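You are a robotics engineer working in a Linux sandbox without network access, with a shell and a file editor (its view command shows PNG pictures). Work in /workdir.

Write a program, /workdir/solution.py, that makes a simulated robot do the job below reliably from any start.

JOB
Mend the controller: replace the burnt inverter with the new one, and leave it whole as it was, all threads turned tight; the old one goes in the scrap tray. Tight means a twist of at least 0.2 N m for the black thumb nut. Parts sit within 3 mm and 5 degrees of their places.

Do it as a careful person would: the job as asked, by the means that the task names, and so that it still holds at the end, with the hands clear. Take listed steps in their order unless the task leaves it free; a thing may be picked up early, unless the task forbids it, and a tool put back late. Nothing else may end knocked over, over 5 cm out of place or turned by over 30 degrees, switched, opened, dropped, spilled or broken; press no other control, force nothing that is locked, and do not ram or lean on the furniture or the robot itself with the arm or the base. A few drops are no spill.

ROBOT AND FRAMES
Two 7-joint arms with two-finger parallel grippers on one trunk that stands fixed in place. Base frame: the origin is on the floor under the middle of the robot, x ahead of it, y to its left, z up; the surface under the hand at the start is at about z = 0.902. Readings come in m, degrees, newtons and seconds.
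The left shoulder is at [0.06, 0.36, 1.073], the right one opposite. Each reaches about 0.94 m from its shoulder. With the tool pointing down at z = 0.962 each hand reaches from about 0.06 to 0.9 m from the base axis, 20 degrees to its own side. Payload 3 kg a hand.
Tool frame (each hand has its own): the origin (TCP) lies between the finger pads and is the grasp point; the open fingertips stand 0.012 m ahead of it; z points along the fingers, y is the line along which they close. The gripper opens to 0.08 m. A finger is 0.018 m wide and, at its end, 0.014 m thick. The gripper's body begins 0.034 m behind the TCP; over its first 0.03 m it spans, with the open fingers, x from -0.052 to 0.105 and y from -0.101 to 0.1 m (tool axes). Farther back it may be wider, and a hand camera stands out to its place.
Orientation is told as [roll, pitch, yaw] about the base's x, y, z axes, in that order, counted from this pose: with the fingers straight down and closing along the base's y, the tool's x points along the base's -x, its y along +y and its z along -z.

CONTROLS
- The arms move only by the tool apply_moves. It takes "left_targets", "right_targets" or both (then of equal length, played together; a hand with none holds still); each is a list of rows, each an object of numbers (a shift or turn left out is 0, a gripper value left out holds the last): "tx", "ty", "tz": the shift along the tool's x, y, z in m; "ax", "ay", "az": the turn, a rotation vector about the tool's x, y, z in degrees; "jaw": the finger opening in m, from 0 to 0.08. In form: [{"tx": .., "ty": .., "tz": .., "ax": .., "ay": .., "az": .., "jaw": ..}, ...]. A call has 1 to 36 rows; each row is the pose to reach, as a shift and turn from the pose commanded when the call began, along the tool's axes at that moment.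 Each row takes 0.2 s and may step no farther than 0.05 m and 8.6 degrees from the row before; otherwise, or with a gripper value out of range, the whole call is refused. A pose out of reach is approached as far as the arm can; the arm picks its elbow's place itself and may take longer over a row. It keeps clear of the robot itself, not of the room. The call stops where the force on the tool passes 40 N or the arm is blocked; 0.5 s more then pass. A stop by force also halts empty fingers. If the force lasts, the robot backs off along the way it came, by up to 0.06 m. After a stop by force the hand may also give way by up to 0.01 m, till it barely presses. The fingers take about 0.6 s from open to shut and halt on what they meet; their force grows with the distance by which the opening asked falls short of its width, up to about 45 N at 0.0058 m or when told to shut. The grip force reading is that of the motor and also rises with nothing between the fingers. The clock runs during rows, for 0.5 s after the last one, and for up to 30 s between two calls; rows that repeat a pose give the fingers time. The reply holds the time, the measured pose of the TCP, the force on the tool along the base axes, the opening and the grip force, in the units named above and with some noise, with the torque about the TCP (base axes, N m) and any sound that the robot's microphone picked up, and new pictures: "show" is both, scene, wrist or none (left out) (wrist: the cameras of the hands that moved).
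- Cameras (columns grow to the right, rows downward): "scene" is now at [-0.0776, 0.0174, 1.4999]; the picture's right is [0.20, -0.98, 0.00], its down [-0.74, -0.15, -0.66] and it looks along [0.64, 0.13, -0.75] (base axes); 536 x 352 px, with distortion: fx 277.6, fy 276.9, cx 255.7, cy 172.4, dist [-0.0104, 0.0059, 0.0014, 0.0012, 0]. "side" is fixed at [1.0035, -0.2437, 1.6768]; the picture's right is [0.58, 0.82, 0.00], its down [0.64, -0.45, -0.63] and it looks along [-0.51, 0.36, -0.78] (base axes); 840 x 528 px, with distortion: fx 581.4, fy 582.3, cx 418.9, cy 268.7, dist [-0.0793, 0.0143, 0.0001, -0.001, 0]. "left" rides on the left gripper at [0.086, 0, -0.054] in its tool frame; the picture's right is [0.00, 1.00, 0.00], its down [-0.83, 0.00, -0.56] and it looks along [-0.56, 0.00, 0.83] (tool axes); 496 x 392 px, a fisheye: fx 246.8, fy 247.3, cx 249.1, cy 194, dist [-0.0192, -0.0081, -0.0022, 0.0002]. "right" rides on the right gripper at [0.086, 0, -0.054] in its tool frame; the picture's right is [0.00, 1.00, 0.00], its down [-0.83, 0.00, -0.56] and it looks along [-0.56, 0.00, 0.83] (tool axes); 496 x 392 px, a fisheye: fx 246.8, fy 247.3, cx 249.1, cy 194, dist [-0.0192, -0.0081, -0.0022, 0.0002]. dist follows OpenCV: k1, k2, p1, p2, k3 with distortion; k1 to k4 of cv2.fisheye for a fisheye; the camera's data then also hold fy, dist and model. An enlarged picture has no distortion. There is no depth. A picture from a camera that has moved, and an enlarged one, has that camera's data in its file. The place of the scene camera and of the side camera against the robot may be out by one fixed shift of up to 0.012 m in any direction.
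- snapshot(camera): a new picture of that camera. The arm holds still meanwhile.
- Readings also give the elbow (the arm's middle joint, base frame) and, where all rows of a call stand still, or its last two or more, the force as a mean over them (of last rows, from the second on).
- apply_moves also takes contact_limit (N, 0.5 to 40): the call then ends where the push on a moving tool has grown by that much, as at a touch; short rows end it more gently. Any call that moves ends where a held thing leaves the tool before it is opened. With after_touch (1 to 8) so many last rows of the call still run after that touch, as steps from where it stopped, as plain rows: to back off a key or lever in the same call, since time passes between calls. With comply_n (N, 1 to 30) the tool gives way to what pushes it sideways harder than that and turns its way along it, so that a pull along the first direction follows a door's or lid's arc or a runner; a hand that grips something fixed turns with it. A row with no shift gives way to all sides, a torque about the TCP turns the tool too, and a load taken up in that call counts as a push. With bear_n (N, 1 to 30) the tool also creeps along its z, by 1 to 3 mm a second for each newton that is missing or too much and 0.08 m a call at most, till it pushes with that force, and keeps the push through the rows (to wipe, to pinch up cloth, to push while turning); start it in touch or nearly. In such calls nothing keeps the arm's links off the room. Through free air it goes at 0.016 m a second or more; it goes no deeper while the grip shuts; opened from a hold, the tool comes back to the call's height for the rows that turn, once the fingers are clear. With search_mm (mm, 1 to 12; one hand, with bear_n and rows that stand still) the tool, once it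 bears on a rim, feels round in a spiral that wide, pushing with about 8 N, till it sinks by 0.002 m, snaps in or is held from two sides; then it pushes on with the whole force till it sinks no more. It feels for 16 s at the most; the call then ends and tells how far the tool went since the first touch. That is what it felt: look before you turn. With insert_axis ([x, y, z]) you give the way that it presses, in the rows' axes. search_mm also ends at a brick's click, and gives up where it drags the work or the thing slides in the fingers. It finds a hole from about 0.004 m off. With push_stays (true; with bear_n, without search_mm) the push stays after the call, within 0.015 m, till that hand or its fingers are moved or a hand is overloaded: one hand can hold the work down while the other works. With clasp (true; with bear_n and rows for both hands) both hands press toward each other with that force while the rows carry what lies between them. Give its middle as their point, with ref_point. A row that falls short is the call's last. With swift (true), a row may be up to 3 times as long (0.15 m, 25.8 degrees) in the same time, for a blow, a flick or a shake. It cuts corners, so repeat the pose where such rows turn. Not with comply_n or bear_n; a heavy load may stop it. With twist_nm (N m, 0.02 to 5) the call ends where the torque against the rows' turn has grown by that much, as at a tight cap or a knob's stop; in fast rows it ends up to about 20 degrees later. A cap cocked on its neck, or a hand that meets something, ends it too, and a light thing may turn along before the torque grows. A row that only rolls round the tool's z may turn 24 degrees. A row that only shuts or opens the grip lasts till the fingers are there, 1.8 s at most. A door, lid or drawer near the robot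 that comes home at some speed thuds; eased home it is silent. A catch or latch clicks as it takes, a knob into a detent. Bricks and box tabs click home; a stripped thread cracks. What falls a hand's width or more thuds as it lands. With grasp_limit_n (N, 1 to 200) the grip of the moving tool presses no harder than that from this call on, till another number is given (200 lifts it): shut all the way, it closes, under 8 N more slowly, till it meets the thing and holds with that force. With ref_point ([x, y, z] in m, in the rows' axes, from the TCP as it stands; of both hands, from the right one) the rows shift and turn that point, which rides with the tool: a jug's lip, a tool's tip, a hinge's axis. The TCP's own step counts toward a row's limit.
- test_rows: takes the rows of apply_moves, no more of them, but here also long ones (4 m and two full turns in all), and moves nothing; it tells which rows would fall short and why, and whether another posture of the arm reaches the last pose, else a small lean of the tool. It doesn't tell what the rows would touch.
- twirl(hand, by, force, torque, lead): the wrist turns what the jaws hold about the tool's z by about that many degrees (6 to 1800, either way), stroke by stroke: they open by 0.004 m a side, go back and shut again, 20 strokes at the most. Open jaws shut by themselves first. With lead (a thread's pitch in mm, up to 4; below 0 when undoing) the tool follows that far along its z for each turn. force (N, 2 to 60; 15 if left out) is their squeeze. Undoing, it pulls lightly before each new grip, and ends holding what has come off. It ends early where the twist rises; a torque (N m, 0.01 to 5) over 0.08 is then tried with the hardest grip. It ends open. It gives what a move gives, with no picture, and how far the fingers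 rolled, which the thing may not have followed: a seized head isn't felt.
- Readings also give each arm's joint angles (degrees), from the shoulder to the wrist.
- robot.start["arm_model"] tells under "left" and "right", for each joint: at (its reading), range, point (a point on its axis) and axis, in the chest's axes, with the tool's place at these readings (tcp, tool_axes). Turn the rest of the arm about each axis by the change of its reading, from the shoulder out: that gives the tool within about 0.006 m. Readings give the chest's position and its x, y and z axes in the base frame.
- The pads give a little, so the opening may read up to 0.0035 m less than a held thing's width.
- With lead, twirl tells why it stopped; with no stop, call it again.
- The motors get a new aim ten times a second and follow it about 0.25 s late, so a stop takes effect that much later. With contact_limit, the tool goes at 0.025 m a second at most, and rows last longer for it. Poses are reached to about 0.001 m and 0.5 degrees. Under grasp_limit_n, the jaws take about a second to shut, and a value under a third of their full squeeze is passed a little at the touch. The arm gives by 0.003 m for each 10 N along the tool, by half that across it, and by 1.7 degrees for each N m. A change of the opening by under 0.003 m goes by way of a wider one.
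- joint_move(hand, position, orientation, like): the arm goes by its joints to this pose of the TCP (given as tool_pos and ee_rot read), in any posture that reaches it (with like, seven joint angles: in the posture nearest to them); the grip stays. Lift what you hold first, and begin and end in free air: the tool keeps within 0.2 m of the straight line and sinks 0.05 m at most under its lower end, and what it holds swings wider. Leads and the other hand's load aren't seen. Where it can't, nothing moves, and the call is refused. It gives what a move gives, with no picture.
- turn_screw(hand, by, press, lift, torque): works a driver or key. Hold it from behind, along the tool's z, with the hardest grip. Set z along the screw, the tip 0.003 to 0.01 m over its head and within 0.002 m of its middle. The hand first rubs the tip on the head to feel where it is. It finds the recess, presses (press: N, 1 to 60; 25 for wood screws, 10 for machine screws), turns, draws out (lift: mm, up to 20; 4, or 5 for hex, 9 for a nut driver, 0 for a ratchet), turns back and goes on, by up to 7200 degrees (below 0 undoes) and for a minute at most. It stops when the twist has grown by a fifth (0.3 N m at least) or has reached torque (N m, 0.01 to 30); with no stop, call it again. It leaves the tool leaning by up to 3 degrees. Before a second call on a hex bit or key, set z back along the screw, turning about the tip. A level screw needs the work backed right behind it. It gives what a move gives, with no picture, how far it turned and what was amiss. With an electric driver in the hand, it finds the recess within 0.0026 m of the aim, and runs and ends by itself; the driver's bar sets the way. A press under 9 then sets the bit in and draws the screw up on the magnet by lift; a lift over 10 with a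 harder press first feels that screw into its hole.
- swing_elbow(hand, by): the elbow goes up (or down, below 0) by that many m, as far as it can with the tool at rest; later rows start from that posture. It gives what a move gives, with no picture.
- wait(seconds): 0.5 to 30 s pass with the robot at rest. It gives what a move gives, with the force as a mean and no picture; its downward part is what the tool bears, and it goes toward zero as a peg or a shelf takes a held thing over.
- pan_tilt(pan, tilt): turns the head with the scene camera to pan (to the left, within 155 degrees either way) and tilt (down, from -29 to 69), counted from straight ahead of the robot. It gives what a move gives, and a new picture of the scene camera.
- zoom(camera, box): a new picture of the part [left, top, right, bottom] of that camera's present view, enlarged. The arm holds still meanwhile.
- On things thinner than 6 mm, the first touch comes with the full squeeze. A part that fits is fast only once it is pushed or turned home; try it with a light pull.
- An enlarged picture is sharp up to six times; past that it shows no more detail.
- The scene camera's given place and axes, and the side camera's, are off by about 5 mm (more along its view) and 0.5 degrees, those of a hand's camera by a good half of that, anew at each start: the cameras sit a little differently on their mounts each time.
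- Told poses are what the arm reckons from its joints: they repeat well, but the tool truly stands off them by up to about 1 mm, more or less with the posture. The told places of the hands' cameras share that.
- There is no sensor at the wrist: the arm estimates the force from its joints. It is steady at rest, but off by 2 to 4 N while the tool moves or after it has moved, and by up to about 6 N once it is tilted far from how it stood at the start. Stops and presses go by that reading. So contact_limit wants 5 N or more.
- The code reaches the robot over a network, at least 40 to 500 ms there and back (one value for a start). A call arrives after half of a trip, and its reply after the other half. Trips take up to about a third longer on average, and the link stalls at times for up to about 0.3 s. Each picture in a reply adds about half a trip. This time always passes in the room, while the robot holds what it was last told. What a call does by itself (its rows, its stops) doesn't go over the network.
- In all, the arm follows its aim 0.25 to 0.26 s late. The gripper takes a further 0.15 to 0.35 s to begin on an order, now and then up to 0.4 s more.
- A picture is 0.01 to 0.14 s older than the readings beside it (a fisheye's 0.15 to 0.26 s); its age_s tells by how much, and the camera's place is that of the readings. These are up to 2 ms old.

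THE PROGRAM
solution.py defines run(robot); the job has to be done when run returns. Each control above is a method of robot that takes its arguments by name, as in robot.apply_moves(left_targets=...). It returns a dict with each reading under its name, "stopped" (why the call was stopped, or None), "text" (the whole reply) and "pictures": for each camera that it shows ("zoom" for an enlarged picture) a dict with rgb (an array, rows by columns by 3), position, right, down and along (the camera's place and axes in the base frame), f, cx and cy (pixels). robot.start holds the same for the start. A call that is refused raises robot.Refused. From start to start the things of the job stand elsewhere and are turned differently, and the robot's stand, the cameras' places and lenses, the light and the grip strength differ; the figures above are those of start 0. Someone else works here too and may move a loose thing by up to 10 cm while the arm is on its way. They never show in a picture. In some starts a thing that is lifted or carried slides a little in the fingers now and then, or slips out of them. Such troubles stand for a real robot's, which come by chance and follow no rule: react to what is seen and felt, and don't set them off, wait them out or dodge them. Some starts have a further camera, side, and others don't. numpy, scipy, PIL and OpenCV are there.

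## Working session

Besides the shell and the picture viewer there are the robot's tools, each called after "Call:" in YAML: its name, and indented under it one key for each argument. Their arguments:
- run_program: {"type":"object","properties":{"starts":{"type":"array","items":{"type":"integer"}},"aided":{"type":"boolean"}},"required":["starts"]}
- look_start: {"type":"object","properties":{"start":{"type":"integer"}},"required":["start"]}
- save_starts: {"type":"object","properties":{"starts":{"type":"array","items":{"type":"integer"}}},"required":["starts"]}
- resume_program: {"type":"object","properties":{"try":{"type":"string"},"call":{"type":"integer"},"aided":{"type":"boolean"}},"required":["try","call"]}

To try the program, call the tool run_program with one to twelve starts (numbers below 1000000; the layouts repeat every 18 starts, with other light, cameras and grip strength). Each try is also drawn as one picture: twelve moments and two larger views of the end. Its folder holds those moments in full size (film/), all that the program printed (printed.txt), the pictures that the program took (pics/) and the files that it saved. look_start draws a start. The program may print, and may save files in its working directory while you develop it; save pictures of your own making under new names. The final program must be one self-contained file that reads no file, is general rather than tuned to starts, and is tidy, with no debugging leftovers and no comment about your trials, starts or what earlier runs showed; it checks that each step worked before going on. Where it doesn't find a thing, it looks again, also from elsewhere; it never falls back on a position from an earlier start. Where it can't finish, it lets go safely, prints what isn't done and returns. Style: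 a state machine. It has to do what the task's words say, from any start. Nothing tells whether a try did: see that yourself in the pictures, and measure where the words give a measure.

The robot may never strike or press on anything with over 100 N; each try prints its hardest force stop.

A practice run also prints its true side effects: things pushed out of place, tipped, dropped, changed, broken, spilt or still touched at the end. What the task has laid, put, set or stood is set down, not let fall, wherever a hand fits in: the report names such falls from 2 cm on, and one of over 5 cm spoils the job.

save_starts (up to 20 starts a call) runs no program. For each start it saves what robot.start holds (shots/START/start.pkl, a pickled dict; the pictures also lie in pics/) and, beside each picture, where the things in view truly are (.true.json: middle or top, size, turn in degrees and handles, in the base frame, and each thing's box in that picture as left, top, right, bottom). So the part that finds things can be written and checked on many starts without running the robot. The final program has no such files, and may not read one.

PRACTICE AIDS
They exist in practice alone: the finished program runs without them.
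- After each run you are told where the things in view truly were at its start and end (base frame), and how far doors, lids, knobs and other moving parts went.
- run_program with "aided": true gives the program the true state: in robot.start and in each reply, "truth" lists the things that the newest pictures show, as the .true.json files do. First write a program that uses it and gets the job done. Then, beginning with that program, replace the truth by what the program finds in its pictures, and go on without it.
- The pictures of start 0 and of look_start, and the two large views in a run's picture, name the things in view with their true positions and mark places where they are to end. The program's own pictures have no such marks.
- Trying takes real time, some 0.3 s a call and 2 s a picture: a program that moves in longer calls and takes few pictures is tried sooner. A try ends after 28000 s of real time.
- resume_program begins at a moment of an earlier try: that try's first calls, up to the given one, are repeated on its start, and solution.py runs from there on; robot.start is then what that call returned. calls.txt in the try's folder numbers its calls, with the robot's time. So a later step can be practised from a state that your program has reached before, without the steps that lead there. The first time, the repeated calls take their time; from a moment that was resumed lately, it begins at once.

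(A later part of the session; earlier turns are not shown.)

Call:
run_program:
  starts: [139,133,130,140,128,127,134,131,136,141]

```text
start 139: the program ran to its end; ended at 1172 s after 572 calls; force stops 0; side effects: none; picture: runs/034_start139/film.png
truly, at the start (base frame, m): motor controller base middle [0.737, 0.063, 0.95], turned -56.0 degrees; inverter middle [0.801, 0.325, 0.923], turned -18.0 degrees; blue controller cover middle [0.737, 0.063, 0.953], turned -56.0 degrees; black thumb nut middle [0.703, 0.113, 0.987], turned -56.0 degrees; black thumb nut middle [0.77, 0.014, 0.987], turned -56.0 degrees; scrap top [0.81, -0.165, 0.906], turned -90.0 degrees; scrap tray middle [0.81, -0.165, 0.919], turned -90.0 degrees; spares holder middle [0.8, 0.24, 0.909], turned -90.0 degrees; parts scale tare button middle [0.712, -0.455, 0.921], slid to -0.0 (shut 0.0, open 0.002)
truly, at the end (base frame, m): motor controller base middle [0.735, 0.064, 0.95], turned -56.0 degrees; inverter middle [0.747, 0.048, 0.949], turned -56.0 degrees; blue controller cover middle [0.735, 0.065, 0.953], turned -56.0 degrees; black thumb nut middle [0.701, 0.114, 0.987], turned 54.0 degrees; black thumb nut middle [0.769, 0.015, 0.987], turned -99.0 degrees; burnt inverter middle [0.811, -0.184, 0.927], turned -120.0 degrees; scrap top [0.81, -0.165, 0.906], turned -90.0 degrees; parts scale tare button middle [0.712, -0.455, 0.921], slid to -0.0 (shut 0.0, open 0.002); parts scale middle [0.798, -0.4, 0.911], turned -90.0 degrees
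truly, parts that move: parts scale tare button slides from 0 (shut) to 2 (open) mm: -0 at the start, -0 to -0 on the way, -0 at the end; left rework bench drawer slides from 0 (shut) to 415 (open) mm: 0 at the start, 0 to 0 on the way, 0 at the end
The controller is mended.

start 133: the program ran to its end; ended at 1002 s after 525 calls; force stops 0; side effects: none; picture: runs/034_start133/film.png
truly, at the start (base frame, m): motor controller base middle [0.756, 0.007, 0.95], turned -93.0 degrees; inverter middle [0.811, 0.153, 0.923], turned -34.0 degrees; blue controller cover middle [0.756, 0.007, 0.953], turned -93.0 degrees; black thumb nut middle [0.759, 0.067, 0.987], turned -93.0 degrees; black thumb nut middle [0.753, -0.053, 0.987], turned -93.0 degrees; scrap top [0.8, -0.193, 0.906], turned 8.0 degrees; scrap tray middle [0.8, -0.193, 0.919], turned 8.0 degrees; parts scale middle [0.748, -0.5, 0.911], turned -90.0 degrees; left rework bench drawer middle [0.746, -0.121, 0.778], slid to 0.0 (shut 0.0, open 0.415); parts scale tare button middle [0.662, -0.555, 0.921], slid to -0.0 (shut 0.0, open 0.002); spares holder middle [0.75, 0.14, 0.909], turned -90.0 degrees; pliers middle [0.992, -0.155, 0.91], turned -60.0 degrees
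truly, at the end (base frame, m): motor controller base middle [0.755, 0.008, 0.95], turned -95.0 degrees; inverter middle [0.754, -0.012, 0.949], turned -95.0 degrees; blue controller cover middle [0.756, 0.008, 0.953], turned -95.0 degrees; black thumb nut middle [0.76, 0.068, 0.987], turned 43.0 degrees; black thumb nut middle [0.75, -0.052, 0.987], turned 47.0 degrees; burnt inverter middle [0.781, -0.195, 0.927], turned -120.0 degrees; scrap top [0.8, -0.193, 0.906], turned 8.0 degrees; parts scale tare button middle [0.662, -0.555, 0.921], slid to -0.0 (shut 0.0, open 0.002); parts scale middle [0.748, -0.5, 0.911], turned -90.0 degrees
truly, parts that move: left rework bench drawer slides from 0 (shut) to 415 (open) mm: 0 at the start, 0 to 0 on the way, 0 at the end; parts scale tare button slides from 0 (shut) to 2 (open) mm: -0 at the start, -0 to -0 on the way, -0 at the end
The controller is mended.

start 130: the program ran to its end; ended at 974 s after 504 calls; force stops 0; side effects: none; picture: runs/034_start130/film.png
truly, at the start (base frame, m): motor controller base middle [0.719, -0.012, 0.95], turned -94.0 degrees; inverter middle [0.593, 0.173, 0.923], turned -21.0 degrees; blue controller cover middle [0.719, -0.012, 0.953], turned -94.0 degrees; black thumb nut middle [0.723, 0.048, 0.987], turned -94.0 degrees; black thumb nut middle [0.715, -0.071, 0.987], turned -94.0 degrees; scrap top [0.71, -0.215, 0.906], turned -90.0 degrees; spares holder middle [0.7, 0.19, 0.909], turned -90.0 degrees; scrap tray middle [0.71, -0.215, 0.919], turned -90.0 degrees; parts scale middle [0.698, -0.45, 0.911], turned -90.0 degrees; parts scale tare button middle [0.612, -0.505, 0.921], slid to -0.0 (shut 0.0, open 0.002); safety goggles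 middle [0.898, 0.15, 0.939], turned -70.0 degrees
truly, at the end (base frame, m): motor controller base middle [0.719, -0.012, 0.95], turned -94.0 degrees; inverter middle [0.718, -0.032, 0.949], turned -94.0 degrees; blue controller cover middle [0.72, -0.012, 0.953], turned -94.0 degrees; black thumb nut middle [0.724, 0.048, 0.987], turned 42.0 degrees; black thumb nut middle [0.715, -0.072, 0.987], turned 12.0 degrees; burnt inverter middle [0.71, -0.194, 0.927], turned -90.0 degrees; scrap top [0.71, -0.215, 0.906], turned -90.0 degrees; parts scale tare button middle [0.612, -0.505, 0.921], slid to -0.0 (shut 0.0, open 0.002); parts scale middle [0.698, -0.45, 0.911], turned -90.0 degrees; scrap tray middle [0.71, -0.215, 0.919], turned -90.0 degrees; spares holder middle [0.7, 0.19, 0.909], turned -90.0 degrees
truly, parts that move: parts scale tare button slides from 0 (shut) to 2 (open) mm: -0 at the start, -0 to -0 on the way, -0 at the end; left rework bench drawer slides from 0 (shut) to 415 (open) mm: 0 at the start, 0 to 0 on the way, 0 at the end
The controller is mended.

start 140: the program ran to its end; ended at 1102 s after 528 calls; force stops 0; side effects: none; picture: runs/034_start140/film.png
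truly, at the start (base frame, m): motor controller base middle [0.739, 0.101, 0.95], turned -103.0 degrees; inverter middle [0.759, 0.342, 0.923], turned -130.0 degrees; blue controller cover middle [0.739, 0.101, 0.953], turned -103.0 degrees; black thumb nut middle [0.753, 0.16, 0.987], turned -103.0 degrees; black thumb nut middle [0.726, 0.043, 0.987], turned -103.0 degrees; scrap top [0.76, -0.165, 0.906], turned -90.0 degrees; spares holder middle [0.75, 0.24, 0.909], turned -90.0 degrees; scrap tray middle [0.76, -0.165, 0.919], turned -90.0 degrees
truly, at the end (base frame, m): motor controller base middle [0.739, 0.102, 0.95], turned -103.0 degrees; inverter middle [0.736, 0.082, 0.95], turned -103.0 degrees; blue controller cover middle [0.74, 0.102, 0.953], turned -102.0 degrees; black thumb nut middle [0.752, 0.16, 0.987], turned 46.0 degrees; black thumb nut middle [0.726, 0.043, 0.987], turned 22.0 degrees; burnt inverter middle [0.76, -0.144, 0.927], turned -60.0 degrees; scrap top [0.76, -0.165, 0.906], turned -90.0 degrees; parts scale tare button middle [0.662, -0.455, 0.921], slid to -0.0 (shut 0.0, open 0.002); parts scale middle [0.748, -0.4, 0.911], turned -90.0 degrees; spares holder middle [0.75, 0.24, 0.909], turned -90.0 degrees
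truly, parts that move: parts scale tare button slides from 0 (shut) to 2 (open) mm: -0 at the start, -0 to -0 on the way, -0 at the end; left rework bench drawer slides from 0 (shut) to 415 (open) mm: 0 at the start, 0 to 0 on the way, 0 at the end
The controller is mended.

start 128: the program ran to its end; ended at 1660 s after 642 calls; force stops 0; side effects: none; picture: runs/034_start128/film.png
truly, at the start (base frame, m): motor controller base middle [0.643, 0.003, 0.95], turned -79.0 degrees; inverter middle [0.822, -0.002, 0.923], turned -25.0 degrees; blue controller cover middle [0.643, 0.003, 0.953], turned -79.0 degrees; black thumb nut middle [0.631, 0.062, 0.987], turned -79.0 degrees; black thumb nut middle [0.654, -0.056, 0.987], turned -79.0 degrees; scrap top [0.71, -0.215, 0.906], turned -90.0 degrees; spares holder middle [0.7, 0.19, 0.909], turned -90.0 degrees; scrap tray middle [0.71, -0.215, 0.919], turned -90.0 degrees; parts scale middle [0.698, -0.45, 0.911], turned -90.0 degrees; parts scale tare button middle [0.612, -0.505, 0.921], slid to -0.0 (shut 0.0, open 0.002); safety goggles middle [0.898, 0.15, 0.939], turned -70.0 degrees
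truly, at the end (base frame, m): motor controller base middle [0.643, 0.001, 0.95], turned -82.0 degrees; inverter middle [0.641, 0.021, 0.949], turned -82.0 degrees; inverter middle [0.646, -0.018, 0.949], turned -82.0 degrees; blue controller cover middle [0.644, 0.001, 0.953], turned -82.0 degrees; black thumb nut middle [0.635, 0.061, 0.987], turned 92.0 degrees; black thumb nut middle [0.651, -0.058, 0.987], turned -150.0 degrees; burnt inverter middle [0.711, -0.194, 0.927], turned -90.0 degrees; scrap top [0.71, -0.215, 0.906], turned -90.0 degrees; parts scale tare button middle [0.612, -0.505, 0.921], slid to -0.0 (shut 0.0, open 0.002); parts scale middle [0.698, -0.45, 0.911], turned -90.0 degrees; scrap tray middle [0.71, -0.215, 0.919], turned -90.0 degrees; spares holder middle [0.7, 0.19, 0.909], turned -90.0 degrees
truly, parts that move: parts scale tare button slides from 0 (shut) to 2 (open) mm: -0 at the start, -0 to -0 on the way, -0 at the end; left rework bench drawer slides from 0 (shut) to 415 (open) mm: 0 at the start, 0 to 0 on the way, 0 at the end
plug the new inverter in: the new inverter is not where it was
The controller is mended.

start 127: the program ran to its end; ended at 1976 s after 1089 calls; force stops 0; side effects: none; picture: runs/034_start127/film.png
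truly, at the start (base frame, m): motor controller base middle [0.672, 0.001, 0.95], turned -125.0 degrees; inverter middle [0.74, 0.14, 0.923], turned -100.0 degrees; blue controller cover middle [0.672, 0.001, 0.953], turned -125.0 degrees; black thumb nut middle [0.706, 0.05, 0.987], turned -125.0 degrees; black thumb nut middle [0.638, -0.048, 0.987], turned -125.0 degrees; scrap top [0.71, -0.215, 0.906], turned -90.0 degrees; spares holder middle [0.7, 0.19, 0.909], turned -90.0 degrees; scrap tray middle [0.71, -0.215, 0.919], turned -90.0 degrees; safety goggles middle [0.898, 0.15, 0.939], turned -70.0 degrees; parts scale tare button middle [0.612, -0.505, 0.921], slid to -0.0 (shut 0.0, open 0.002); parts scale middle [0.698, -0.45, 0.911], turned -90.0 degrees
truly, at the end (base frame, m): motor controller base middle [0.679, -0.003, 0.95], turned -122.0 degrees; inverter middle [0.689, 0.014, 0.949], turned -122.0 degrees; inverter middle [0.668, -0.02, 0.949], turned -122.0 degrees; blue controller cover middle [0.678, -0.003, 0.953], turned -122.0 degrees; black thumb nut middle [0.71, 0.048, 0.987], turned -20.0 degrees; black thumb nut middle [0.647, -0.054, 0.987], turned -1.0 degrees; burnt inverter middle [0.71, -0.195, 0.927], turned -120.0 degrees; scrap top [0.71, -0.215, 0.906], turned -90.0 degrees; parts scale tare button middle [0.612, -0.505, 0.921], slid to -0.0 (shut 0.0, open 0.002); parts scale middle [0.698, -0.45, 0.911], turned -90.0 degrees; scrap tray middle [0.71, -0.215, 0.919], turned -90.0 degrees; spares holder middle [0.7, 0.19, 0.909], turned -90.0 degrees
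truly, parts that move: parts scale tare button slides from 0 (shut) to 2 (open) mm: -0 at the start, -0 to -0 on the way, -0 at the end; left rework bench drawer slides from 0 (shut) to 415 (open) mm: 0 at the start, 0 to 0 on the way, 0 at the end
take the cover off: the cover slipped out of the fingers
plug the new inverter in: the cover slipped out of the fingers
plug the new inverter in: the cover slipped out of the fingers
plug the new inverter in: the new inverter cannot be gripped as it must be
put the cover on: the cover slipped out of the fingers
The controller is mended.

start 134: the program ran to its end; ended at 1180 s after 529 calls; force stops 0; side effects: none; picture: runs/034_start134/film.png
truly, at the start (base frame, m): motor controller base middle [0.661, 0.049, 0.95], turned -53.0 degrees; inverter middle [0.544, 0.193, 0.923], turned -148.0 degrees; blue controller cover middle [0.661, 0.049, 0.953], turned -53.0 degrees; black thumb nut middle [0.625, 0.097, 0.987], turned -53.0 degrees; black thumb nut middle [0.697, 0.001, 0.987], turned -53.0 degrees; scrap top [0.685, -0.146, 0.906], turned 172.0 degrees; spares holder middle [0.7, 0.19, 0.909], turned -90.0 degrees; scrap tray middle [0.685, -0.146, 0.919], turned 172.0 degrees; safety goggles middle [0.898, 0.15, 0.939], turned -70.0 degrees; parts scale middle [0.698, -0.45, 0.911], turned -90.0 degrees; parts scale tare button middle [0.612, -0.505, 0.921], slid to -0.0 (shut 0.0, open 0.002)
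truly, at the end (base frame, m): motor controller base middle [0.663, 0.051, 0.95], turned -53.0 degrees; inverter middle [0.676, 0.035, 0.949], turned -54.0 degrees; blue controller cover middle [0.664, 0.052, 0.953], turned -54.0 degrees; black thumb nut middle [0.628, 0.099, 0.987], turned 128.0 degrees; black thumb nut middle [0.699, 0.003, 0.987], turned 107.0 degrees; burnt inverter middle [0.665, -0.142, 0.927], turned -60.0 degrees; scrap top [0.685, -0.146, 0.906], turned 172.0 degrees; parts scale tare button middle [0.612, -0.505, 0.921], slid to -0.0 (shut 0.0, open 0.002); parts scale middle [0.698, -0.45, 0.911], turned -90.0 degrees; spares holder middle [0.7, 0.19, 0.909], turned -90.0 degrees; scrap tray middle [0.685, -0.146, 0.919], turned 172.0 degrees
truly, parts that move: parts scale tare button slides from 0 (shut) to 2 (open) mm: -0 at the start, -0 to -0 on the way, -0 at the end; left rework bench drawer slides from 0 (shut) to 415 (open) mm: 0 at the start, 0 to 0 on the way, 0 at the end
The controller is mended.

start 131: the program ran to its end; ended at 982 s after 486 calls; force stops 0; side effects: none; picture: runs/034_start131/film.png
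truly, at the start (base frame, m): motor controller base middle [0.631, 0.109, 0.95], turned -37.0 degrees; inverter middle [0.731, 0.315, 0.923], turned 115.0 degrees; blue controller cover middle [0.631, 0.109, 0.953], turned -37.0 degrees; black thumb nut middle [0.583, 0.146, 0.987], turned -37.0 degrees; black thumb nut middle [0.678, 0.073, 0.987], turned -37.0 degrees; scrap top [0.653, -0.068, 0.906], turned 8.0 degrees; scrap tray middle [0.653, -0.068, 0.919], turned 8.0 degrees; spares holder middle [0.7, 0.24, 0.909], turned -90.0 degrees
truly, at the end (base frame, m): motor controller base middle [0.631, 0.111, 0.95], turned -39.0 degrees; inverter middle [0.647, 0.098, 0.949], turned -39.0 degrees; blue controller cover middle [0.631, 0.111, 0.953], turned -39.0 degrees; black thumb nut middle [0.584, 0.148, 0.987], turned 70.0 degrees; black thumb nut middle [0.678, 0.073, 0.987], turned 134.0 degrees; burnt inverter middle [0.653, -0.068, 0.927], turned -60.0 degrees; scrap top [0.653, -0.068, 0.906], turned 8.0 degrees; parts scale tare button middle [0.612, -0.455, 0.921], slid to -0.0 (shut 0.0, open 0.002); parts scale middle [0.698, -0.4, 0.911], turned -90.0 degrees; spares holder middle [0.7, 0.24, 0.909], turned -90.0 degrees
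truly, parts that move: parts scale tare button slides from 0 (shut) to 2 (open) mm: -0 at the start, -0 to -0 on the way, -0 at the end; left rework bench drawer slides from 0 (shut) to 415 (open) mm: 0 at the start, 0 to 0 on the way, 0 at the end
The controller is mended.

start 136: the program ran to its end; ended at 1140 s after 513 calls; force stops 0; side effects: none; picture: runs/034_start136/film.png
truly, at the start (base frame, m): motor controller base middle [0.622, 0.071, 0.95], turned -103.0 degrees; inverter middle [0.798, 0.09, 0.923], turned 148.0 degrees; blue controller cover middle [0.622, 0.071, 0.953], turned -103.0 degrees; black thumb nut middle [0.636, 0.129, 0.987], turned -103.0 degrees; black thumb nut middle [0.608, 0.013, 0.987], turned -103.0 degrees; scrap top [0.71, -0.115, 0.906], turned -90.0 degrees; spares holder middle [0.7, 0.29, 0.909], turned -90.0 degrees; scrap tray middle [0.71, -0.115, 0.919], turned -90.0 degrees; parts scale tare button middle [0.612, -0.405, 0.921], slid to -0.0 (shut 0.0, open 0.002); parts scale middle [0.698, -0.35, 0.911], turned -90.0 degrees; safety goggles middle [0.898, 0.25, 0.939], turned -70.0 degrees
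truly, at the end (base frame, m): motor controller base middle [0.62, 0.07, 0.95], turned -105.0 degrees; inverter middle [0.615, 0.051, 0.949], turned -105.0 degrees; blue controller cover middle [0.621, 0.071, 0.953], turned -105.0 degrees; black thumb nut middle [0.636, 0.128, 0.987], turned 6.0 degrees; black thumb nut middle [0.605, 0.013, 0.987], turned 37.0 degrees; burnt inverter middle [0.71, -0.095, 0.927], turned -89.0 degrees; scrap top [0.71, -0.115, 0.906], turned -90.0 degrees; parts scale tare button middle [0.612, -0.405, 0.921], slid to -0.0 (shut 0.0, open 0.002); parts scale middle [0.698, -0.35, 0.911], turned -90.0 degrees; spares holder middle [0.7, 0.29, 0.909], turned -90.0 degrees
truly, parts that move: parts scale tare button slides from 0 (shut) to 2 (open) mm: -0 at the start, -0 to -0 on the way, -0 at the end; left rework bench drawer slides from 0 (shut) to 415 (open) mm: 0 at the start, 0 to 0 on the way, 0 at the end
The controller is mended.

start 141: the program ran to its end; ended at 1125 s after 544 calls; force stops 0; side effects: none; picture: runs/034_start141/film.png
truly, at the start (base frame, m): motor controller base middle [0.648, 0.06, 0.95], turned -54.0 degrees; inverter middle [0.795, 0.019, 0.923], turned 20.0 degrees; blue controller cover middle [0.648, 0.06, 0.953], turned -54.0 degrees; black thumb nut middle [0.612, 0.108, 0.987], turned -54.0 degrees; black thumb nut middle [0.683, 0.011, 0.987], turned -54.0 degrees; scrap top [0.71, -0.115, 0.906], turned -90.0 degrees; spares holder middle [0.7, 0.29, 0.909], turned -90.0 degrees; scrap tray middle [0.71, -0.115, 0.919], turned -90.0 degrees; parts scale middle [0.698, -0.35, 0.911], turned -90.0 degrees; safety goggles middle [0.898, 0.25, 0.939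], turned -70.0 degrees; parts scale tare button middle [0.612, -0.405, 0.921], slid to -0.0 (shut 0.0, open 0.002)
truly, at the end (base frame, m): motor controller base middle [0.649, 0.06, 0.95], turned -57.0 degrees; inverter middle [0.66, 0.044, 0.949], turned -57.0 degrees; blue controller cover middle [0.65, 0.06, 0.953], turned -57.0 degrees; black thumb nut middle [0.617, 0.111, 0.987], turned 109.0 degrees; black thumb nut middle [0.682, 0.01, 0.987], turned -9.0 degrees; burnt inverter middle [0.71, -0.095, 0.927], turned -60.0 degrees; scrap top [0.71, -0.115, 0.906], turned -90.0 degrees; parts scale tare button middle [0.612, -0.405, 0.921], slid to -0.0 (shut 0.0, open 0.002); parts scale middle [0.698, -0.35, 0.911], turned -90.0 degrees; spares holder middle [0.7, 0.29, 0.909], turned -90.0 degrees
truly, parts that move: parts scale tare button slides from 0 (shut) to 2 (open) mm: -0 at the start, -0 to -0 on the way, -0 at the end; left rework bench drawer slides from 0 (shut) to 415 (open) mm: 0 at the start, 0 to 0 on the way, 0 at the end
The controller is mended.
```

```bash
cd /workdir && ls && cp -r src src_034 && cat build.sh && cat lg.sh && wc -l src/* && ls runs 2>/dev/null | tail -20
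```

```text
brk.py
build.sh
cal0.py
cal1.py
cal2.py
cal3.py
cal4.py
cal5.py
col.py
dat.py
dev.py
devtail.py
e1.py
e2.py
e3.py
e4.py
e5.py
ed.py
fv.py
inj.py
lg.sh
lib0.py
lk.py
log.txt
mkres.py
mock.py
mont.py
pics
probe.py
refit.py
res.py
runs
shots
solution.py
src
src_020
src_021
src_022
src_024
src_029
src_033
start0
summ.py
t1.py
t10.py
t11.py
t12.py
t13.py
t14.py
t15.py
t16.py
t17.py
t18.py
t19.py
t2.py
t20.py
t3.py
t4.py
t5.py
t6.py
t7.py
t8.py
t9.py
t_find.py
v
vis.py
#!/bin/bash
# build.sh [final] [extra files]
cd /workdir
if [ "$1" = final ]; then cat src/*.py > solution.py; else cat src/*.py devtail.py "$@" > solution.py; fi
python -c "import ast;ast.parse(open('solution.py').read())" && wc -l solution.py
#!/bin/bash
# lg.sh run t0 t1 [extra exclude regex]
awk -v a=$2 -v b=$3 '$1>=a && $1<=b' /workdir/runs/$1/log.txt | grep -v -E "travel|calib|settle|changed by as much${4:+|$4}" | sed -E -e 's/q\[[^]]*\]//' -e 's/ +/ /g' | cut -c1-140
  102 src/a_geom.py
   90 src/b1_shape.py
  107 src/b2_parts.py
  192 src/c1_see.py
  160 src/c2_bench.py
  334 src/d_arm.py
  275 src/e_work.py
  516 src/f_job.py
 1776 total
032_start61
032_start63
032_start67
032_start68
033_start112
033_start114
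033_start117
033_start121
033_start122
033_start138
034_start127
034_start128
034_start130
034_start131
034_start133
034_start134
034_start136
034_start139
034_start140
034_start141
```

```bash
cd /workdir && cat src/a_geom.py src/b1_shape.py src/b2_parts.py src/c1_see.py
```

```text
"""Replaces the burnt inverter of the motor controller.

The job is a state machine (class Job). Things are found in the hand cameras' pictures by
fitting simple solid models; hand poses are chosen by reach and by clearance.
Lengths are in metres, angles in degrees, and poses are 4 x 4 matrices.
"""
import collections
import contextlib
import enum
import functools
import itertools

import cv2
import numpy as np
from scipy import ndimage
from scipy.spatial import distance
from scipy.spatial.transform import Rotation

MM = 0.001
UP = np.array([0.0, 0.0, 1.0])


class Trouble(Exception):
    """A step did not work; the state machine looks again and retries."""


# ---------------------------------------------------------------- geometry

def pose(at=(0, 0, 0), turn=(0, 0, 0)):
    """Pose from a position and a rotation vector."""
    result = np.eye(4)
    result[:3, :3] = cv2.Rodrigues(np.radians(np.asarray(turn, float)))[0]
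    result[:3, 3] = at
    return result


def level(at, yaw):
    return pose(at, (0, 0, yaw))


def inverse(frame):
    result = np.eye(4)
    result[:3, :3] = frame[:3, :3].T
    result[:3, 3] = -frame[:3, 3] @ frame[:3, :3]
    return result


def place(frame, points):
    return np.asarray(points, float) @ frame[:3, :3].T + frame[:3, 3]


def shifted(frame, by):
    result = frame.copy()
    result[:3, 3] += by
    return result


def turn_of(frame):
    return Rotation.from_matrix(frame[:3, :3]).as_rotvec(degrees=True)


def heading(vector):
    return np.degrees(np.arctan2(vector[1], vector[0]))


def wrap(angle, period=360):
    return (angle + period / 2) % period - period / 2


def length(vector):
    return np.linalg.norm(vector, axis=-1)


def unit(vector):
    return vector / max(length(vector), 1e-9)


def apart(one, other):
    """Level distance between two poses."""
    return length(one[:2, 3] - other[:2, 3])


def angle_between(one, other):
    return np.degrees(np.arccos(np.clip((np.sum(one[:3, :3] * other[:3, :3]) - 1) / 2, -1, 1)))


HALF_TURN = pose(turn=(0, 0, 180))
FINGERS_DOWN = pose(turn=(0, 180, 0))


def tool_pose(at, yaw, lean=0):
    """Fingers down, camera looking toward yaw; a positive lean raises the camera's side."""
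    return level(at, yaw) @ pose(turn=(0, lean, 0)) @ FINGERS_DOWN


def tilt_and_yaw(frame):
    """Splits a turn into a yaw followed by a tilt about a level axis."""
    axis = np.cross(UP, frame[:3, 2])
    tilt = unit(axis) * np.degrees(np.arctan2(length(axis), frame[2, 2]))
    return tilt, heading((pose(turn=-tilt) @ frame)[:3, 0])


# ---------------------------------------------------------------- solid models

class Prism:
    """A convex upright prism, given in millimetres."""

    def __init__(self, outline, low, high, colour=None, edges=True, smooth=False):
        outline, low, high = np.array(outline) * MM, low * MM, high * MM
        self.colour = colour
        rings = [np.column_stack([outline, np.full(len(outline), z)]) for z in (low, high)]
        self.corners = np.vstack(rings)
        sides = np.cross(np.roll(rings[0], -1, axis=0) - rings[0], UP)
        self.normals = np.vstack([sides / length(sides)[:, None], UP, -UP])
        self.offsets = (self.normals @ self.corners.T).max(axis=1, keepdims=True)
        self.lines = loop(rings[0]) + loop(rings[1]) + ([] if smooth else list(zip(*rings))) if edges else []
        ends = zip(self.corners.min(axis=0), self.corners.max(axis=0))
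        grid = np.array(list(itertools.product(
            *(np.linspace(a, b, int((b - a) / (5 * MM)) + 3) for a, b in ends))))
        depth = self.distance(grid)
        self.skin = np.vstack([*np.linspace(*rings, int((high - low) / (10 * MM)) + 2),
                               grid[(depth < 1e-6) & (depth > -2 * MM)]])

    def distance(self, points):
        return (self.normals @ points.T - self.offsets).max(axis=0)

    def hides(self, eye, points, grown):
        room = self.offsets + grown - self.normals @ eye[:, None]
        rate = self.normals @ (points - eye).T + 1e-12
        enter = np.where(rate < 0, room / rate, 0).max(axis=0)
        leave = np.where(rate > 0, room / rate, np.inf).min(axis=0)
        return (0 < enter) & (enter < np.minimum(leave, 1))


def loop(points):
    return list(zip(points, np.roll(points, -1, axis=0)))


def oblong(size_x, size_y, x=0, y=0):
    return np.array([(1, 1), (-1, 1), (-1, -1), (1, -1)]) * (size_x / 2, size_y / 2) + (x, y)


def disc(diameter, x=0, sides=16):
    angles = 2 * np.pi * np.arange(sides) / sides
    return diameter / 2 * np.column_stack([np.cos(angles), np.sin(angles)]) + (x, 0)


def drawn(outline, z):
    """The lines of an outline that is painted on, or cut into, a level face."""
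    return loop(np.column_stack([outline, np.full(len(outline), z)]) * MM)


class Shape:
    """Prisms, and points spread along their edges and along further lines."""

    def __init__(self, prisms, lines=(), spacing=2):
        self.prisms = prisms
        self.corners = np.vstack([prism.corners for prism in prisms])
        self.skin = np.vstack([prism.skin for prism in prisms])
        points, tangents = [], []
        for start, end in itertools.chain(lines, *(prism.lines for prism in prisms)):
            count = max(1, round(length(end - start) / (spacing * MM)))
            points += [start + (end - start) * (step + 0.5) / count for step in range(count)]
            tangents += [(end - start) / length(end - start)] * count
        self.points, self.tangents = np.array(points), np.array(tangents)

    def distance(self, frame, points):
        points = place(inverse(frame), points)
        return np.min([prism.distance(points) for prism in self.prisms], axis=0)

    def clears(self, frame, points, gap):
        corners = place(frame, self.corners)
        for axis, (low, high) in enumerate(zip(corners.min(axis=0) - gap, corners.max(axis=0) + gap)):
            points = points.compress((points[:, axis] > low) & (points[:, axis] < high), axis=0)
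        return not len(points) or self.distance(frame, points).min() >= gap

    def hang(self, frame):
        """How far the lowest corner lies under the origin."""
        return -(self.corners @ frame[2, :3]).min()

    def bottom(self, frame):
        return frame[2, 3] - self.hang(frame)

    def hides(self, frame, eye, points, grown, but=None):
        eye, points = place(inverse(frame), eye), place(inverse(frame), points)
        return np.any([prism.hides(eye, points, grown) & (prism is not but) for prism in self.prisms], axis=0)


def skins(solids):
    return np.vstack([np.zeros((0, 3))] + [place(frame, shape.skin) for shape, frame in solids])


# ---------------------------------------------------------------- the parts and the hand

# A part that rights itself may be let go askew of its resting pose.
Grip = collections.namedtuple("Grip", "frame width cost askew", defaults=(0.0, np.eye(4)))
CORNERS, FLATS = range(0, 360, 30), range(15, 360, 30)      # of a thumb nut
UPRIGHT, UPSIDE_DOWN = [(0, 0, 0)], [(180, 0, 0)]
ON_SIDE = [(0, 90, 0), (0, -90, 0), (90, 0, 0), (-90, 0, 0)]
ON_RIM = [90 * level((0, 0, 0), yaw)[:3, 0] for yaw in FLATS[::3]]


def grips(width, aim, backs, leans, yaws=(0, 180), roll=0, asides=(0,), cost=0.0, askew=0):
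    """Tool poses on a part that aim at a point of it from some way back and aside (mm)."""
    point = pose(np.multiply(aim, MM), (roll, 0, 0))
    return [Grip(point @ tool_pose((0, 0, 0), yaw, lean) @ pose((aside * MM, 0, -back * MM)), width * MM,
                 cost + abs(lean) / 60 + abs(back - backs[0]) / 5, pose(turn=askew * level((0, 0, 0), yaw)[:3, 1]))
            for back, lean, yaw, aside in itertools.product(backs, leans, yaws, asides)]


def both_ways(*angles):
    return sorted({way * angle for angle in angles for way in (1, -1)}, key=abs)


class Kind(Shape):
    """A kind of thing: its shape, its telling colour, the ways it can lie and be gripped."""

    def __init__(self, colour, prisms, lines=(), spacing=2, rests=UPRIGHT, holds=(), likeness=0.25):
        super().__init__(prisms, lines, spacing)
        self.colour, self.grips, self.likeness = colour, holds, likeness
        self.rests = [pose(turn=turn) for turn in rests]
        self.radius = length(self.corners).max()

    def resting(self, rest, on, yaw):
        return level(on + UP * self.hang(rest), yaw) @ rest


def module_kind(body, top):
    faces = [5.16 * fin + face for fin in np.arange(-2.5, 3) for face in (-0.77, 0.77)] + [-17.45, 17.45]
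    lines = [np.array([(x, y, 3), (x, y, 18)]) * MM for x in (-8, 8) for y in faces]
    lines += [np.array([(x, -17, 19.3), (x, 17, 19.3)]) * MM for x in (-8, 8)] + drawn(oblong(13, 34), 21)
    return Kind(body, [Prism(oblong(6.3, 28.1), -19.9, -12.2, "brown"),
                       Prism(oblong(4, 26), -21, -19.9, edges=False),
                       Prism(oblong(15.8, 37.5), -12.2, 1.5, body),
                       Prism(oblong(16, 37.6), 1.5, 20.9, top)], lines,
                rests=UPRIGHT + ON_SIDE + UPSIDE_DOWN,
                holds=grips(38, (0, 0, 11), (8, 12), range(-130, 131, 10))
                + grips(38, (0, 0, 3), (12, 15), both_ways(30, 40, 50, 60))
                + grips(38, (0, 0, -2), (12, 15), both_ways(120, 135, 150, 180), cost=1)
                + grips(16, (0, 0, 6), (14, 18), range(-135, 136, 15), yaws=(90, -90), cost=3)
                + grips(16, (0, 0, 6), (14, 18), both_ways(0, 15, 90), (90, -90), asides=(10, -10), cost=4)
                + grips(42, (0, 0, 0), (12, 15), both_ways(45, 60, 75, 90, 105, 120, 135), roll=90, cost=3))


STUD_X, STUD_TOP, SOCKET_X = 60, 96, 20
SOCKETS = [pose(np.array([end * SOCKET_X, 0, 47]) * MM) for end in (1, -1)]
MODULE, BURNT = module_kind("green", None), module_kind("brown", "brown")
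NUT = Kind("black", [Prism(disc(26, sides=12), -3, 7, "black", smooth=True),
                     Prism(disc(16), -7, -3, "black", smooth=True)],
           drawn(disc(8.7), 7) + drawn(disc(8.7), -7), spacing=1.2, rests=UPRIGHT + ON_RIM + UPSIDE_DOWN,
           holds=grips(25, (0, 0, 0), (8,), both_ways(0, 15, 30, 45), CORNERS)
           + grips(25, (0, 0, 2), (7,), both_ways(0, 25), FLATS, asides=(5, -5), cost=2)
           + grips(25, (0, 0, 2), (8,), (-40,), FLATS[::3], cost=2, askew=15)
           + grips(25, (0, 0, 2), (8,), (-90, 90, -65, 115), FLATS[::3], cost=1)
           + grips(25, (0, 0, 1.4), (11,), (155,), FLATS[::3], askew=-15)
           + grips(25, (0, 0, 4), (11,), (180,), CORNERS))
COVER = Kind("blue", [Prism(oblong(154, 58), -27, 27, "blue")],
             [line for x in range(-28, 29, 7) for line in drawn(oblong(2.4, 36, x), 27.2)]
             + drawn(disc(11, STUD_X), 27) + drawn(disc(11, -STUD_X), 27), spacing=4,
             holds=grips(58, (0, 0, 21), (0,), both_ways(0, 7, 14))
             + [grip for x in (0, 35, -35) for grip in grips(58, (x, 0, 21), (0,), both_ways(0, 12, 25), cost=5)])
STUD = Kind("black", [Prism(disc(6), -2, 0, edges=False)], drawn(disc(6, sides=32), 0))
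BASE = Kind("green", [Prism(oblong(170, 84), 0, 24, edges=False), Prism(oblong(100, 48), 24, 25.6, "green")]
            + [prism for end in (1, -1) for prism in (
                Prism(oblong(16, 40, end * SOCKET_X), 25.6, 35),
                Prism(disc(10, end * 41), 25.6, 41, edges=False),
                Prism(disc(8, end * STUD_X), 24, STUD_TOP, edges=False))],
            drawn(oblong(170, 84), 24)
            + [line for end in (1, -1) for line in drawn(disc(6, end * STUD_X), STUD_TOP)
               + drawn(oblong(8.6, 30.6, end * SOCKET_X), 35)], spacing=3,
            holds=[grip for end in (1, -1) for grip in grips(8, (end * STUD_X, 0, 70), (0,), (0,), CORNERS)])
TRAY = Kind("red", [Prism(oblong(120, 100), -17, -13, "red", edges=False)]
            + [Prism(wall, -13, 18, "red", edges=False) for end in (1, -1)
               for wall in (oblong(5, 110, x=end * 62.5), oblong(130, 5, y=end * 52.5))],
            drawn(oblong(130, 110), 18), spacing=4, likeness=0.15)
HOLDER = Kind("black", [Prism(oblong(60, 70), -7, 7, "black")], spacing=3)
FOREARM = Shape([Prism(oblong(320, 110, -105), -55, 130, edges=False)])


@functools.lru_cache(maxsize=None)
def hand_shape(opening):
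    """The gripper with its camera, in tool axes, for an opening in whole millimetres."""
    blocks = [(oblong(38, 204), -50, -34), (oblong(56, 210), -108, -50), (oblong(28, 36, -41), -84, -46),
              (oblong(44, 44, 96), -90, -46), (oblong(70, 30, 60), -105, -75),
              (disc(92), -260, -108), (oblong(50, 56, 0, 68), -150, -108)]
    for side in (1, -1):
        blocks += [(oblong(20, thick, 0, side * (opening / 2 + out)), low, high)
                   for thick, out, low, high in ((13, 6.5, -7, 11), (13, 13, -15, -7), (18, 20, -34, -15))]
    return Shape([Prism(*block, edges=False) for block in blocks])


def finger_shape(opening):
    """The edges of both fingertips that face the hand's camera."""
    lines = np.array([[(10.5, 8.1, -6.2), (10.4, 8.1, 7.0)], [(10.6, 12.8, -6.0), (10.6, 12.7, 7.2)],
                      [(9.8, 1.0, 9.0), (9.8, 12.5, 9.0)], [(9.9, 6.7, -6.7), (-7.2, 6.6, -6.8)],
                      [(-6.3, 1.0, -6.4), (-6.3, 6.0, -6.5)]]) * MM + (0, opening / 2, 0)
    return Shape(hand_shape(0).prisms[:1], [*lines, *lines * (1, -1, 1)], spacing=1)


# ---------------------------------------------------------------- pictures

DOUBTFUL, PLAIN = 0.28, 0.5      # degrees of likeness between a model and the pictures


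def camera_frame(picture):
    frame = np.eye(4)
    frame[:3] = np.column_stack([picture[key] for key in ("right", "down", "along", "position")])
    return frame


class View:
    """A picture, its camera, the mat's colour in it, and the (shape, pose) pairs in the way."""

    def __init__(self, picture, frame, blockers=(), mat=None):
        self.frame, self.eye, self.blockers, self.mat = frame, frame[:3, 3], blockers, mat
        self.rgb = np.float32(picture["rgb"])
        self.size = np.array(self.rgb.shape[1::-1])
        self.focal = np.array([picture["f"], picture.get("fy", picture["f"])])
        self.centre = np.array([picture["cx"], picture["cy"]])
        self.fisheye = picture["dist"] if picture.get("model") == "fisheye" else None
        smooth = cv2.GaussianBlur(np.sqrt(self.rgb + 4), (0, 0), 1.4 if self.fisheye is None else 0.7)
        self.slopes = [cv2.Sobel(smooth, cv2.CV_32F, *order) for order in ((1, 0), (0, 1))]

    def colours(self):
        """A mask for each colour. Colours are judged against the mat's, which takes out the cast."""
        smooth = cv2.GaussianBlur(self.rgb, (0, 0), 2 if self.fisheye is None else 0.8)
        red, green, blue = np.log((smooth + 4) / (self.mat + 4)).transpose(2, 0, 1)
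        red, blue = red - green, blue - green
        masks = {"mat": (np.hypot(red, blue) < 0.16) & (red - blue < 0.12) & (abs(green + 0.2) < 0.65),
                 "black": (np.hypot(red - 0.15, blue + 0.08) < 0.14) & (red - blue > 0.1) & (green < 0.1),
                 "blue": (blue > 0.16) & (red < 0.1),
                 "red": (red > 0.55) & (blue > -0.35),
                 "green": (red < -0.15) & (blue < -0.2),
                 "brown": (red > 0.28) & (blue < -0.35 * red)}
        return {name: np.float32(mask) for name, mask in masks.items()}

    def coloured(self, colour, points):
        return sample(self.colours[colour], self.project(points))

    def project(self, points):
        """Pixels of points; those outside the lens' field land far off the picture."""
        local = place(inverse(self.frame), points)
        aside = length(local[..., :2]) + 1e-12
        angle = np.arctan2(aside, local[..., 2])
        if self.fisheye is None:
            radius = np.tan(angle)
        else:
            radius = angle * np.polyval([*self.fisheye[::-1], 1], angle ** 2)
        radius = np.where(angle < 1.05, radius, 10)
        return local[..., :2] * (radius / aside)[..., None] * self.focal + self.centre

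    def shows(self, points, margin=-0.3 * MM):
        pixels = self.project(points)
        shown = ((pixels > 2) & (pixels < self.size - 3)).all(axis=-1)
        for shape, frame in self.blockers:
            shown[shown] = ~shape.hides(frame, self.eye, points[shown], margin)
        return shown

    def edges(self, shape, frame):
        """The shape's edge points in sight, but for those on grazed faces, and the edges' normals."""
        points = place(frame, shape.points)
        keep = self.shows(points)
        across = np.linalg.svd([frame[:3, 3] - self.eye])[2][1:] * 0.16 * length(frame[:3, 3] - self.eye)
        for aside in (*across, *-across):
            keep[keep] = ~shape.hides(frame, self.eye + aside, points[keep], -0.15 * MM)
        along = self.project(place(frame, shape.points + MM * shape.tangents)) - self.project(points)
        normals = along[:, ::-1] * (1, -1) / (length(along)[:, None] + 1e-9)
        return shape.points[keep], normals[keep]

    def edge_profiles(self, pixels, normals, reach):
        """Strength (0 to 1) of the edges that cross each normal, pixel by pixel."""
        spots = pixels[:, None] + np.arange(-reach, reach + 1)[:, None] * normals[:, None]
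        slope_x, slope_y = (sample(slope, spots) for slope in self.slopes)
        x, y = normals.T[:, :, None, None]
        across, along = length(slope_x * x + slope_y * y), length(slope_x * y - slope_y * x)
        peak = across >= ndimage.maximum_filter1d(across, 3, axis=1)
        strength = np.maximum(across - 1.5 * along - 0.15, 0) * peak
        return strength / (strength + 0.6)


def sample(image, pixels):
    if pixels.ndim == 2:
        return sample(image, pixels[None])[0]
    return cv2.remap(image, np.float32(pixels), None, cv2.INTER_LINEAR)


def nudged(frame, change):
    """Shifts and turns a pose about its own origin, along the base's axes."""
    result = pose(turn=change[3:]) @ frame
    result[:3, 3] = frame[:3, 3] + change[:3]
    return result


class EdgeProbe:
    """A shape's edge points in one view, and how well the picture supports them when offset."""

    def __init__(self, shape, frame, view, spread):
        points, self.normals = view.edges(shape, frame)
        self.view, self.pixels, self.count = view, view.project(place(frame, points)), len(points)
        moved = [view.project(place(nudged(frame, change), points)) for change in np.diag(spread) / 100]
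        self.rates = 100 * ((moved - self.pixels) * self.normals).sum(axis=-1)
        self.table = None

    def tabulate(self, basis):
        sway = np.minimum(length((basis @ self.rates).T), 80)
        width = max(1.0, np.median(sway) / 6)
        peaks = self.view.edge_profiles(self.pixels, self.normals, int(2.5 * sway.max() + 3 * width))
        bell = -0.5 * (np.arange(-int(3 * width), int(3 * width) + 1) / width) ** 2
        self.table = np.exp(ndimage.grey_dilation(np.log(peaks + 1e-4), structure=bell[None]))

    def support(self, changes):
        span = self.table.shape[1]
        spot = np.clip(np.float32(changes @ self.rates) + span // 2, 0, span - 1.01)
        index, part = spot.astype(int) + np.arange(self.count) * span, spot % 1
        return (self.table.take(index) * (1 - part) + self.table.take(index + 1) * part).sum(axis=-1)


def fit_edges(shape, guess, views, spread, stages=(1, 0.25, 0.08, 0.025)):
    """The pose near a guess where the shape's edges match the pictures, and the share that do.

    The spread tells how far off the guess may be: three shifts in mm, three turns in degrees.
    Each stage is a random search, narrower than the last in what the pictures can tell apart.
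    """
    spread = np.multiply(spread, [MM, MM, MM, 1, 1, 1])
    dice = np.random.default_rng(0)
    found, match = np.zeros(6), 0.0
    for stage in stages:
        probes = [EdgeProbe(shape, nudged(guess, found * spread), view, spread) for view in views]
        probes = [probe for probe in probes if probe.count > 15]
        if not probes:
            return guess, 0.0
        count = sum(probe.count for probe in probes)
        rates = np.hstack([probe.rates / np.mean(length(probe.rates.T)) for probe in probes])
        effects, ways = np.linalg.eigh(rates @ rates.T / count)
        basis = (ways * stage / np.sqrt(np.maximum(effects, stage ** 2))).T * (spread > 0)
        for probe in probes:
            probe.tabulate(basis)
        best = np.zeros((1, 6))
        for scatter in (1, 0.5, 0.3, 0.15, 0.08):
            parents = best[dice.integers(len(best), size=500)]
            tries = np.vstack([best, parents + scatter * dice.normal(size=parents.shape) @ basis])
            shares = sum(probe.support(tries) for probe in probes) / count
            order = np.argsort(0.004 * length(found + tries) ** 2 - shares)
            best, match = tries[order[:25]], shares[order[0]]
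        found = found + best[0]
        match *= min(1.0, count / (0.15 * len(shape.points)))       # a glimpse proves little
    return nudged(guess, found * spread), match


def likeness(kind, frame, match, views):
    """The share of matching edges, less if the parts in sight lack their colours."""
    shares = [0.5] * 10
    for view, prism in itertools.product(views, kind.prisms):
        points = place(frame, 0.85 * prism.skin + 0.15 * prism.corners.mean(axis=0))
        points = points[view.shows(points) & ~kind.hides(frame, view.eye, points, 0.8 * MM, but=prism)]
        if prism.colour and len(points):
            shares.extend(view.coloured(prism.colour, points))
    return match * min(1.0, 0.2 + 1.6 * np.mean(shares))


def around(frame, radius):
    """A pose, and six more on a level ring round it."""
    return [frame] + [shifted(frame, (*offset, 0)) for offset in disc(2 * radius, sides=6)]


def best_fit(kind, guesses, views, spread):
    """The best pose that any of the guesses leads to, and its likeness."""
    def ranked(starts, **effort):
        fits = [fit_edges(kind, start, views, spread, **effort) for start in starts]
        fits = [(frame, likeness(kind, frame, match, views)) for frame, match in fits]
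        return sorted(fits, key=lambda fit: -fit[1])

    if len(guesses) > 4:
        guesses = [frame for frame, _ in ranked(guesses, stages=(1, 0.25))[:4]]
    return ranked(guesses)[0]


def label_patch(view, module):
    """The lettering on a module's top, seen square on."""
    x, y = np.mgrid[-5:5:51j, -16.5:16.5:166j]
    points = place(module, np.dstack([x, y, np.full_like(x, 21)]) * MM)
    return sample(view.rgb, view.project(points)).mean(axis=-1)


def reads_same_way(patch, other):
    same, opposite = (cv2.matchTemplate(patch, np.ascontiguousarray(turned[8:-8, 6:-6]), cv2.TM_CCOEFF_NORMED).max()
                      for turned in (other, other[::-1, ::-1]))
    return same >= opposite
```

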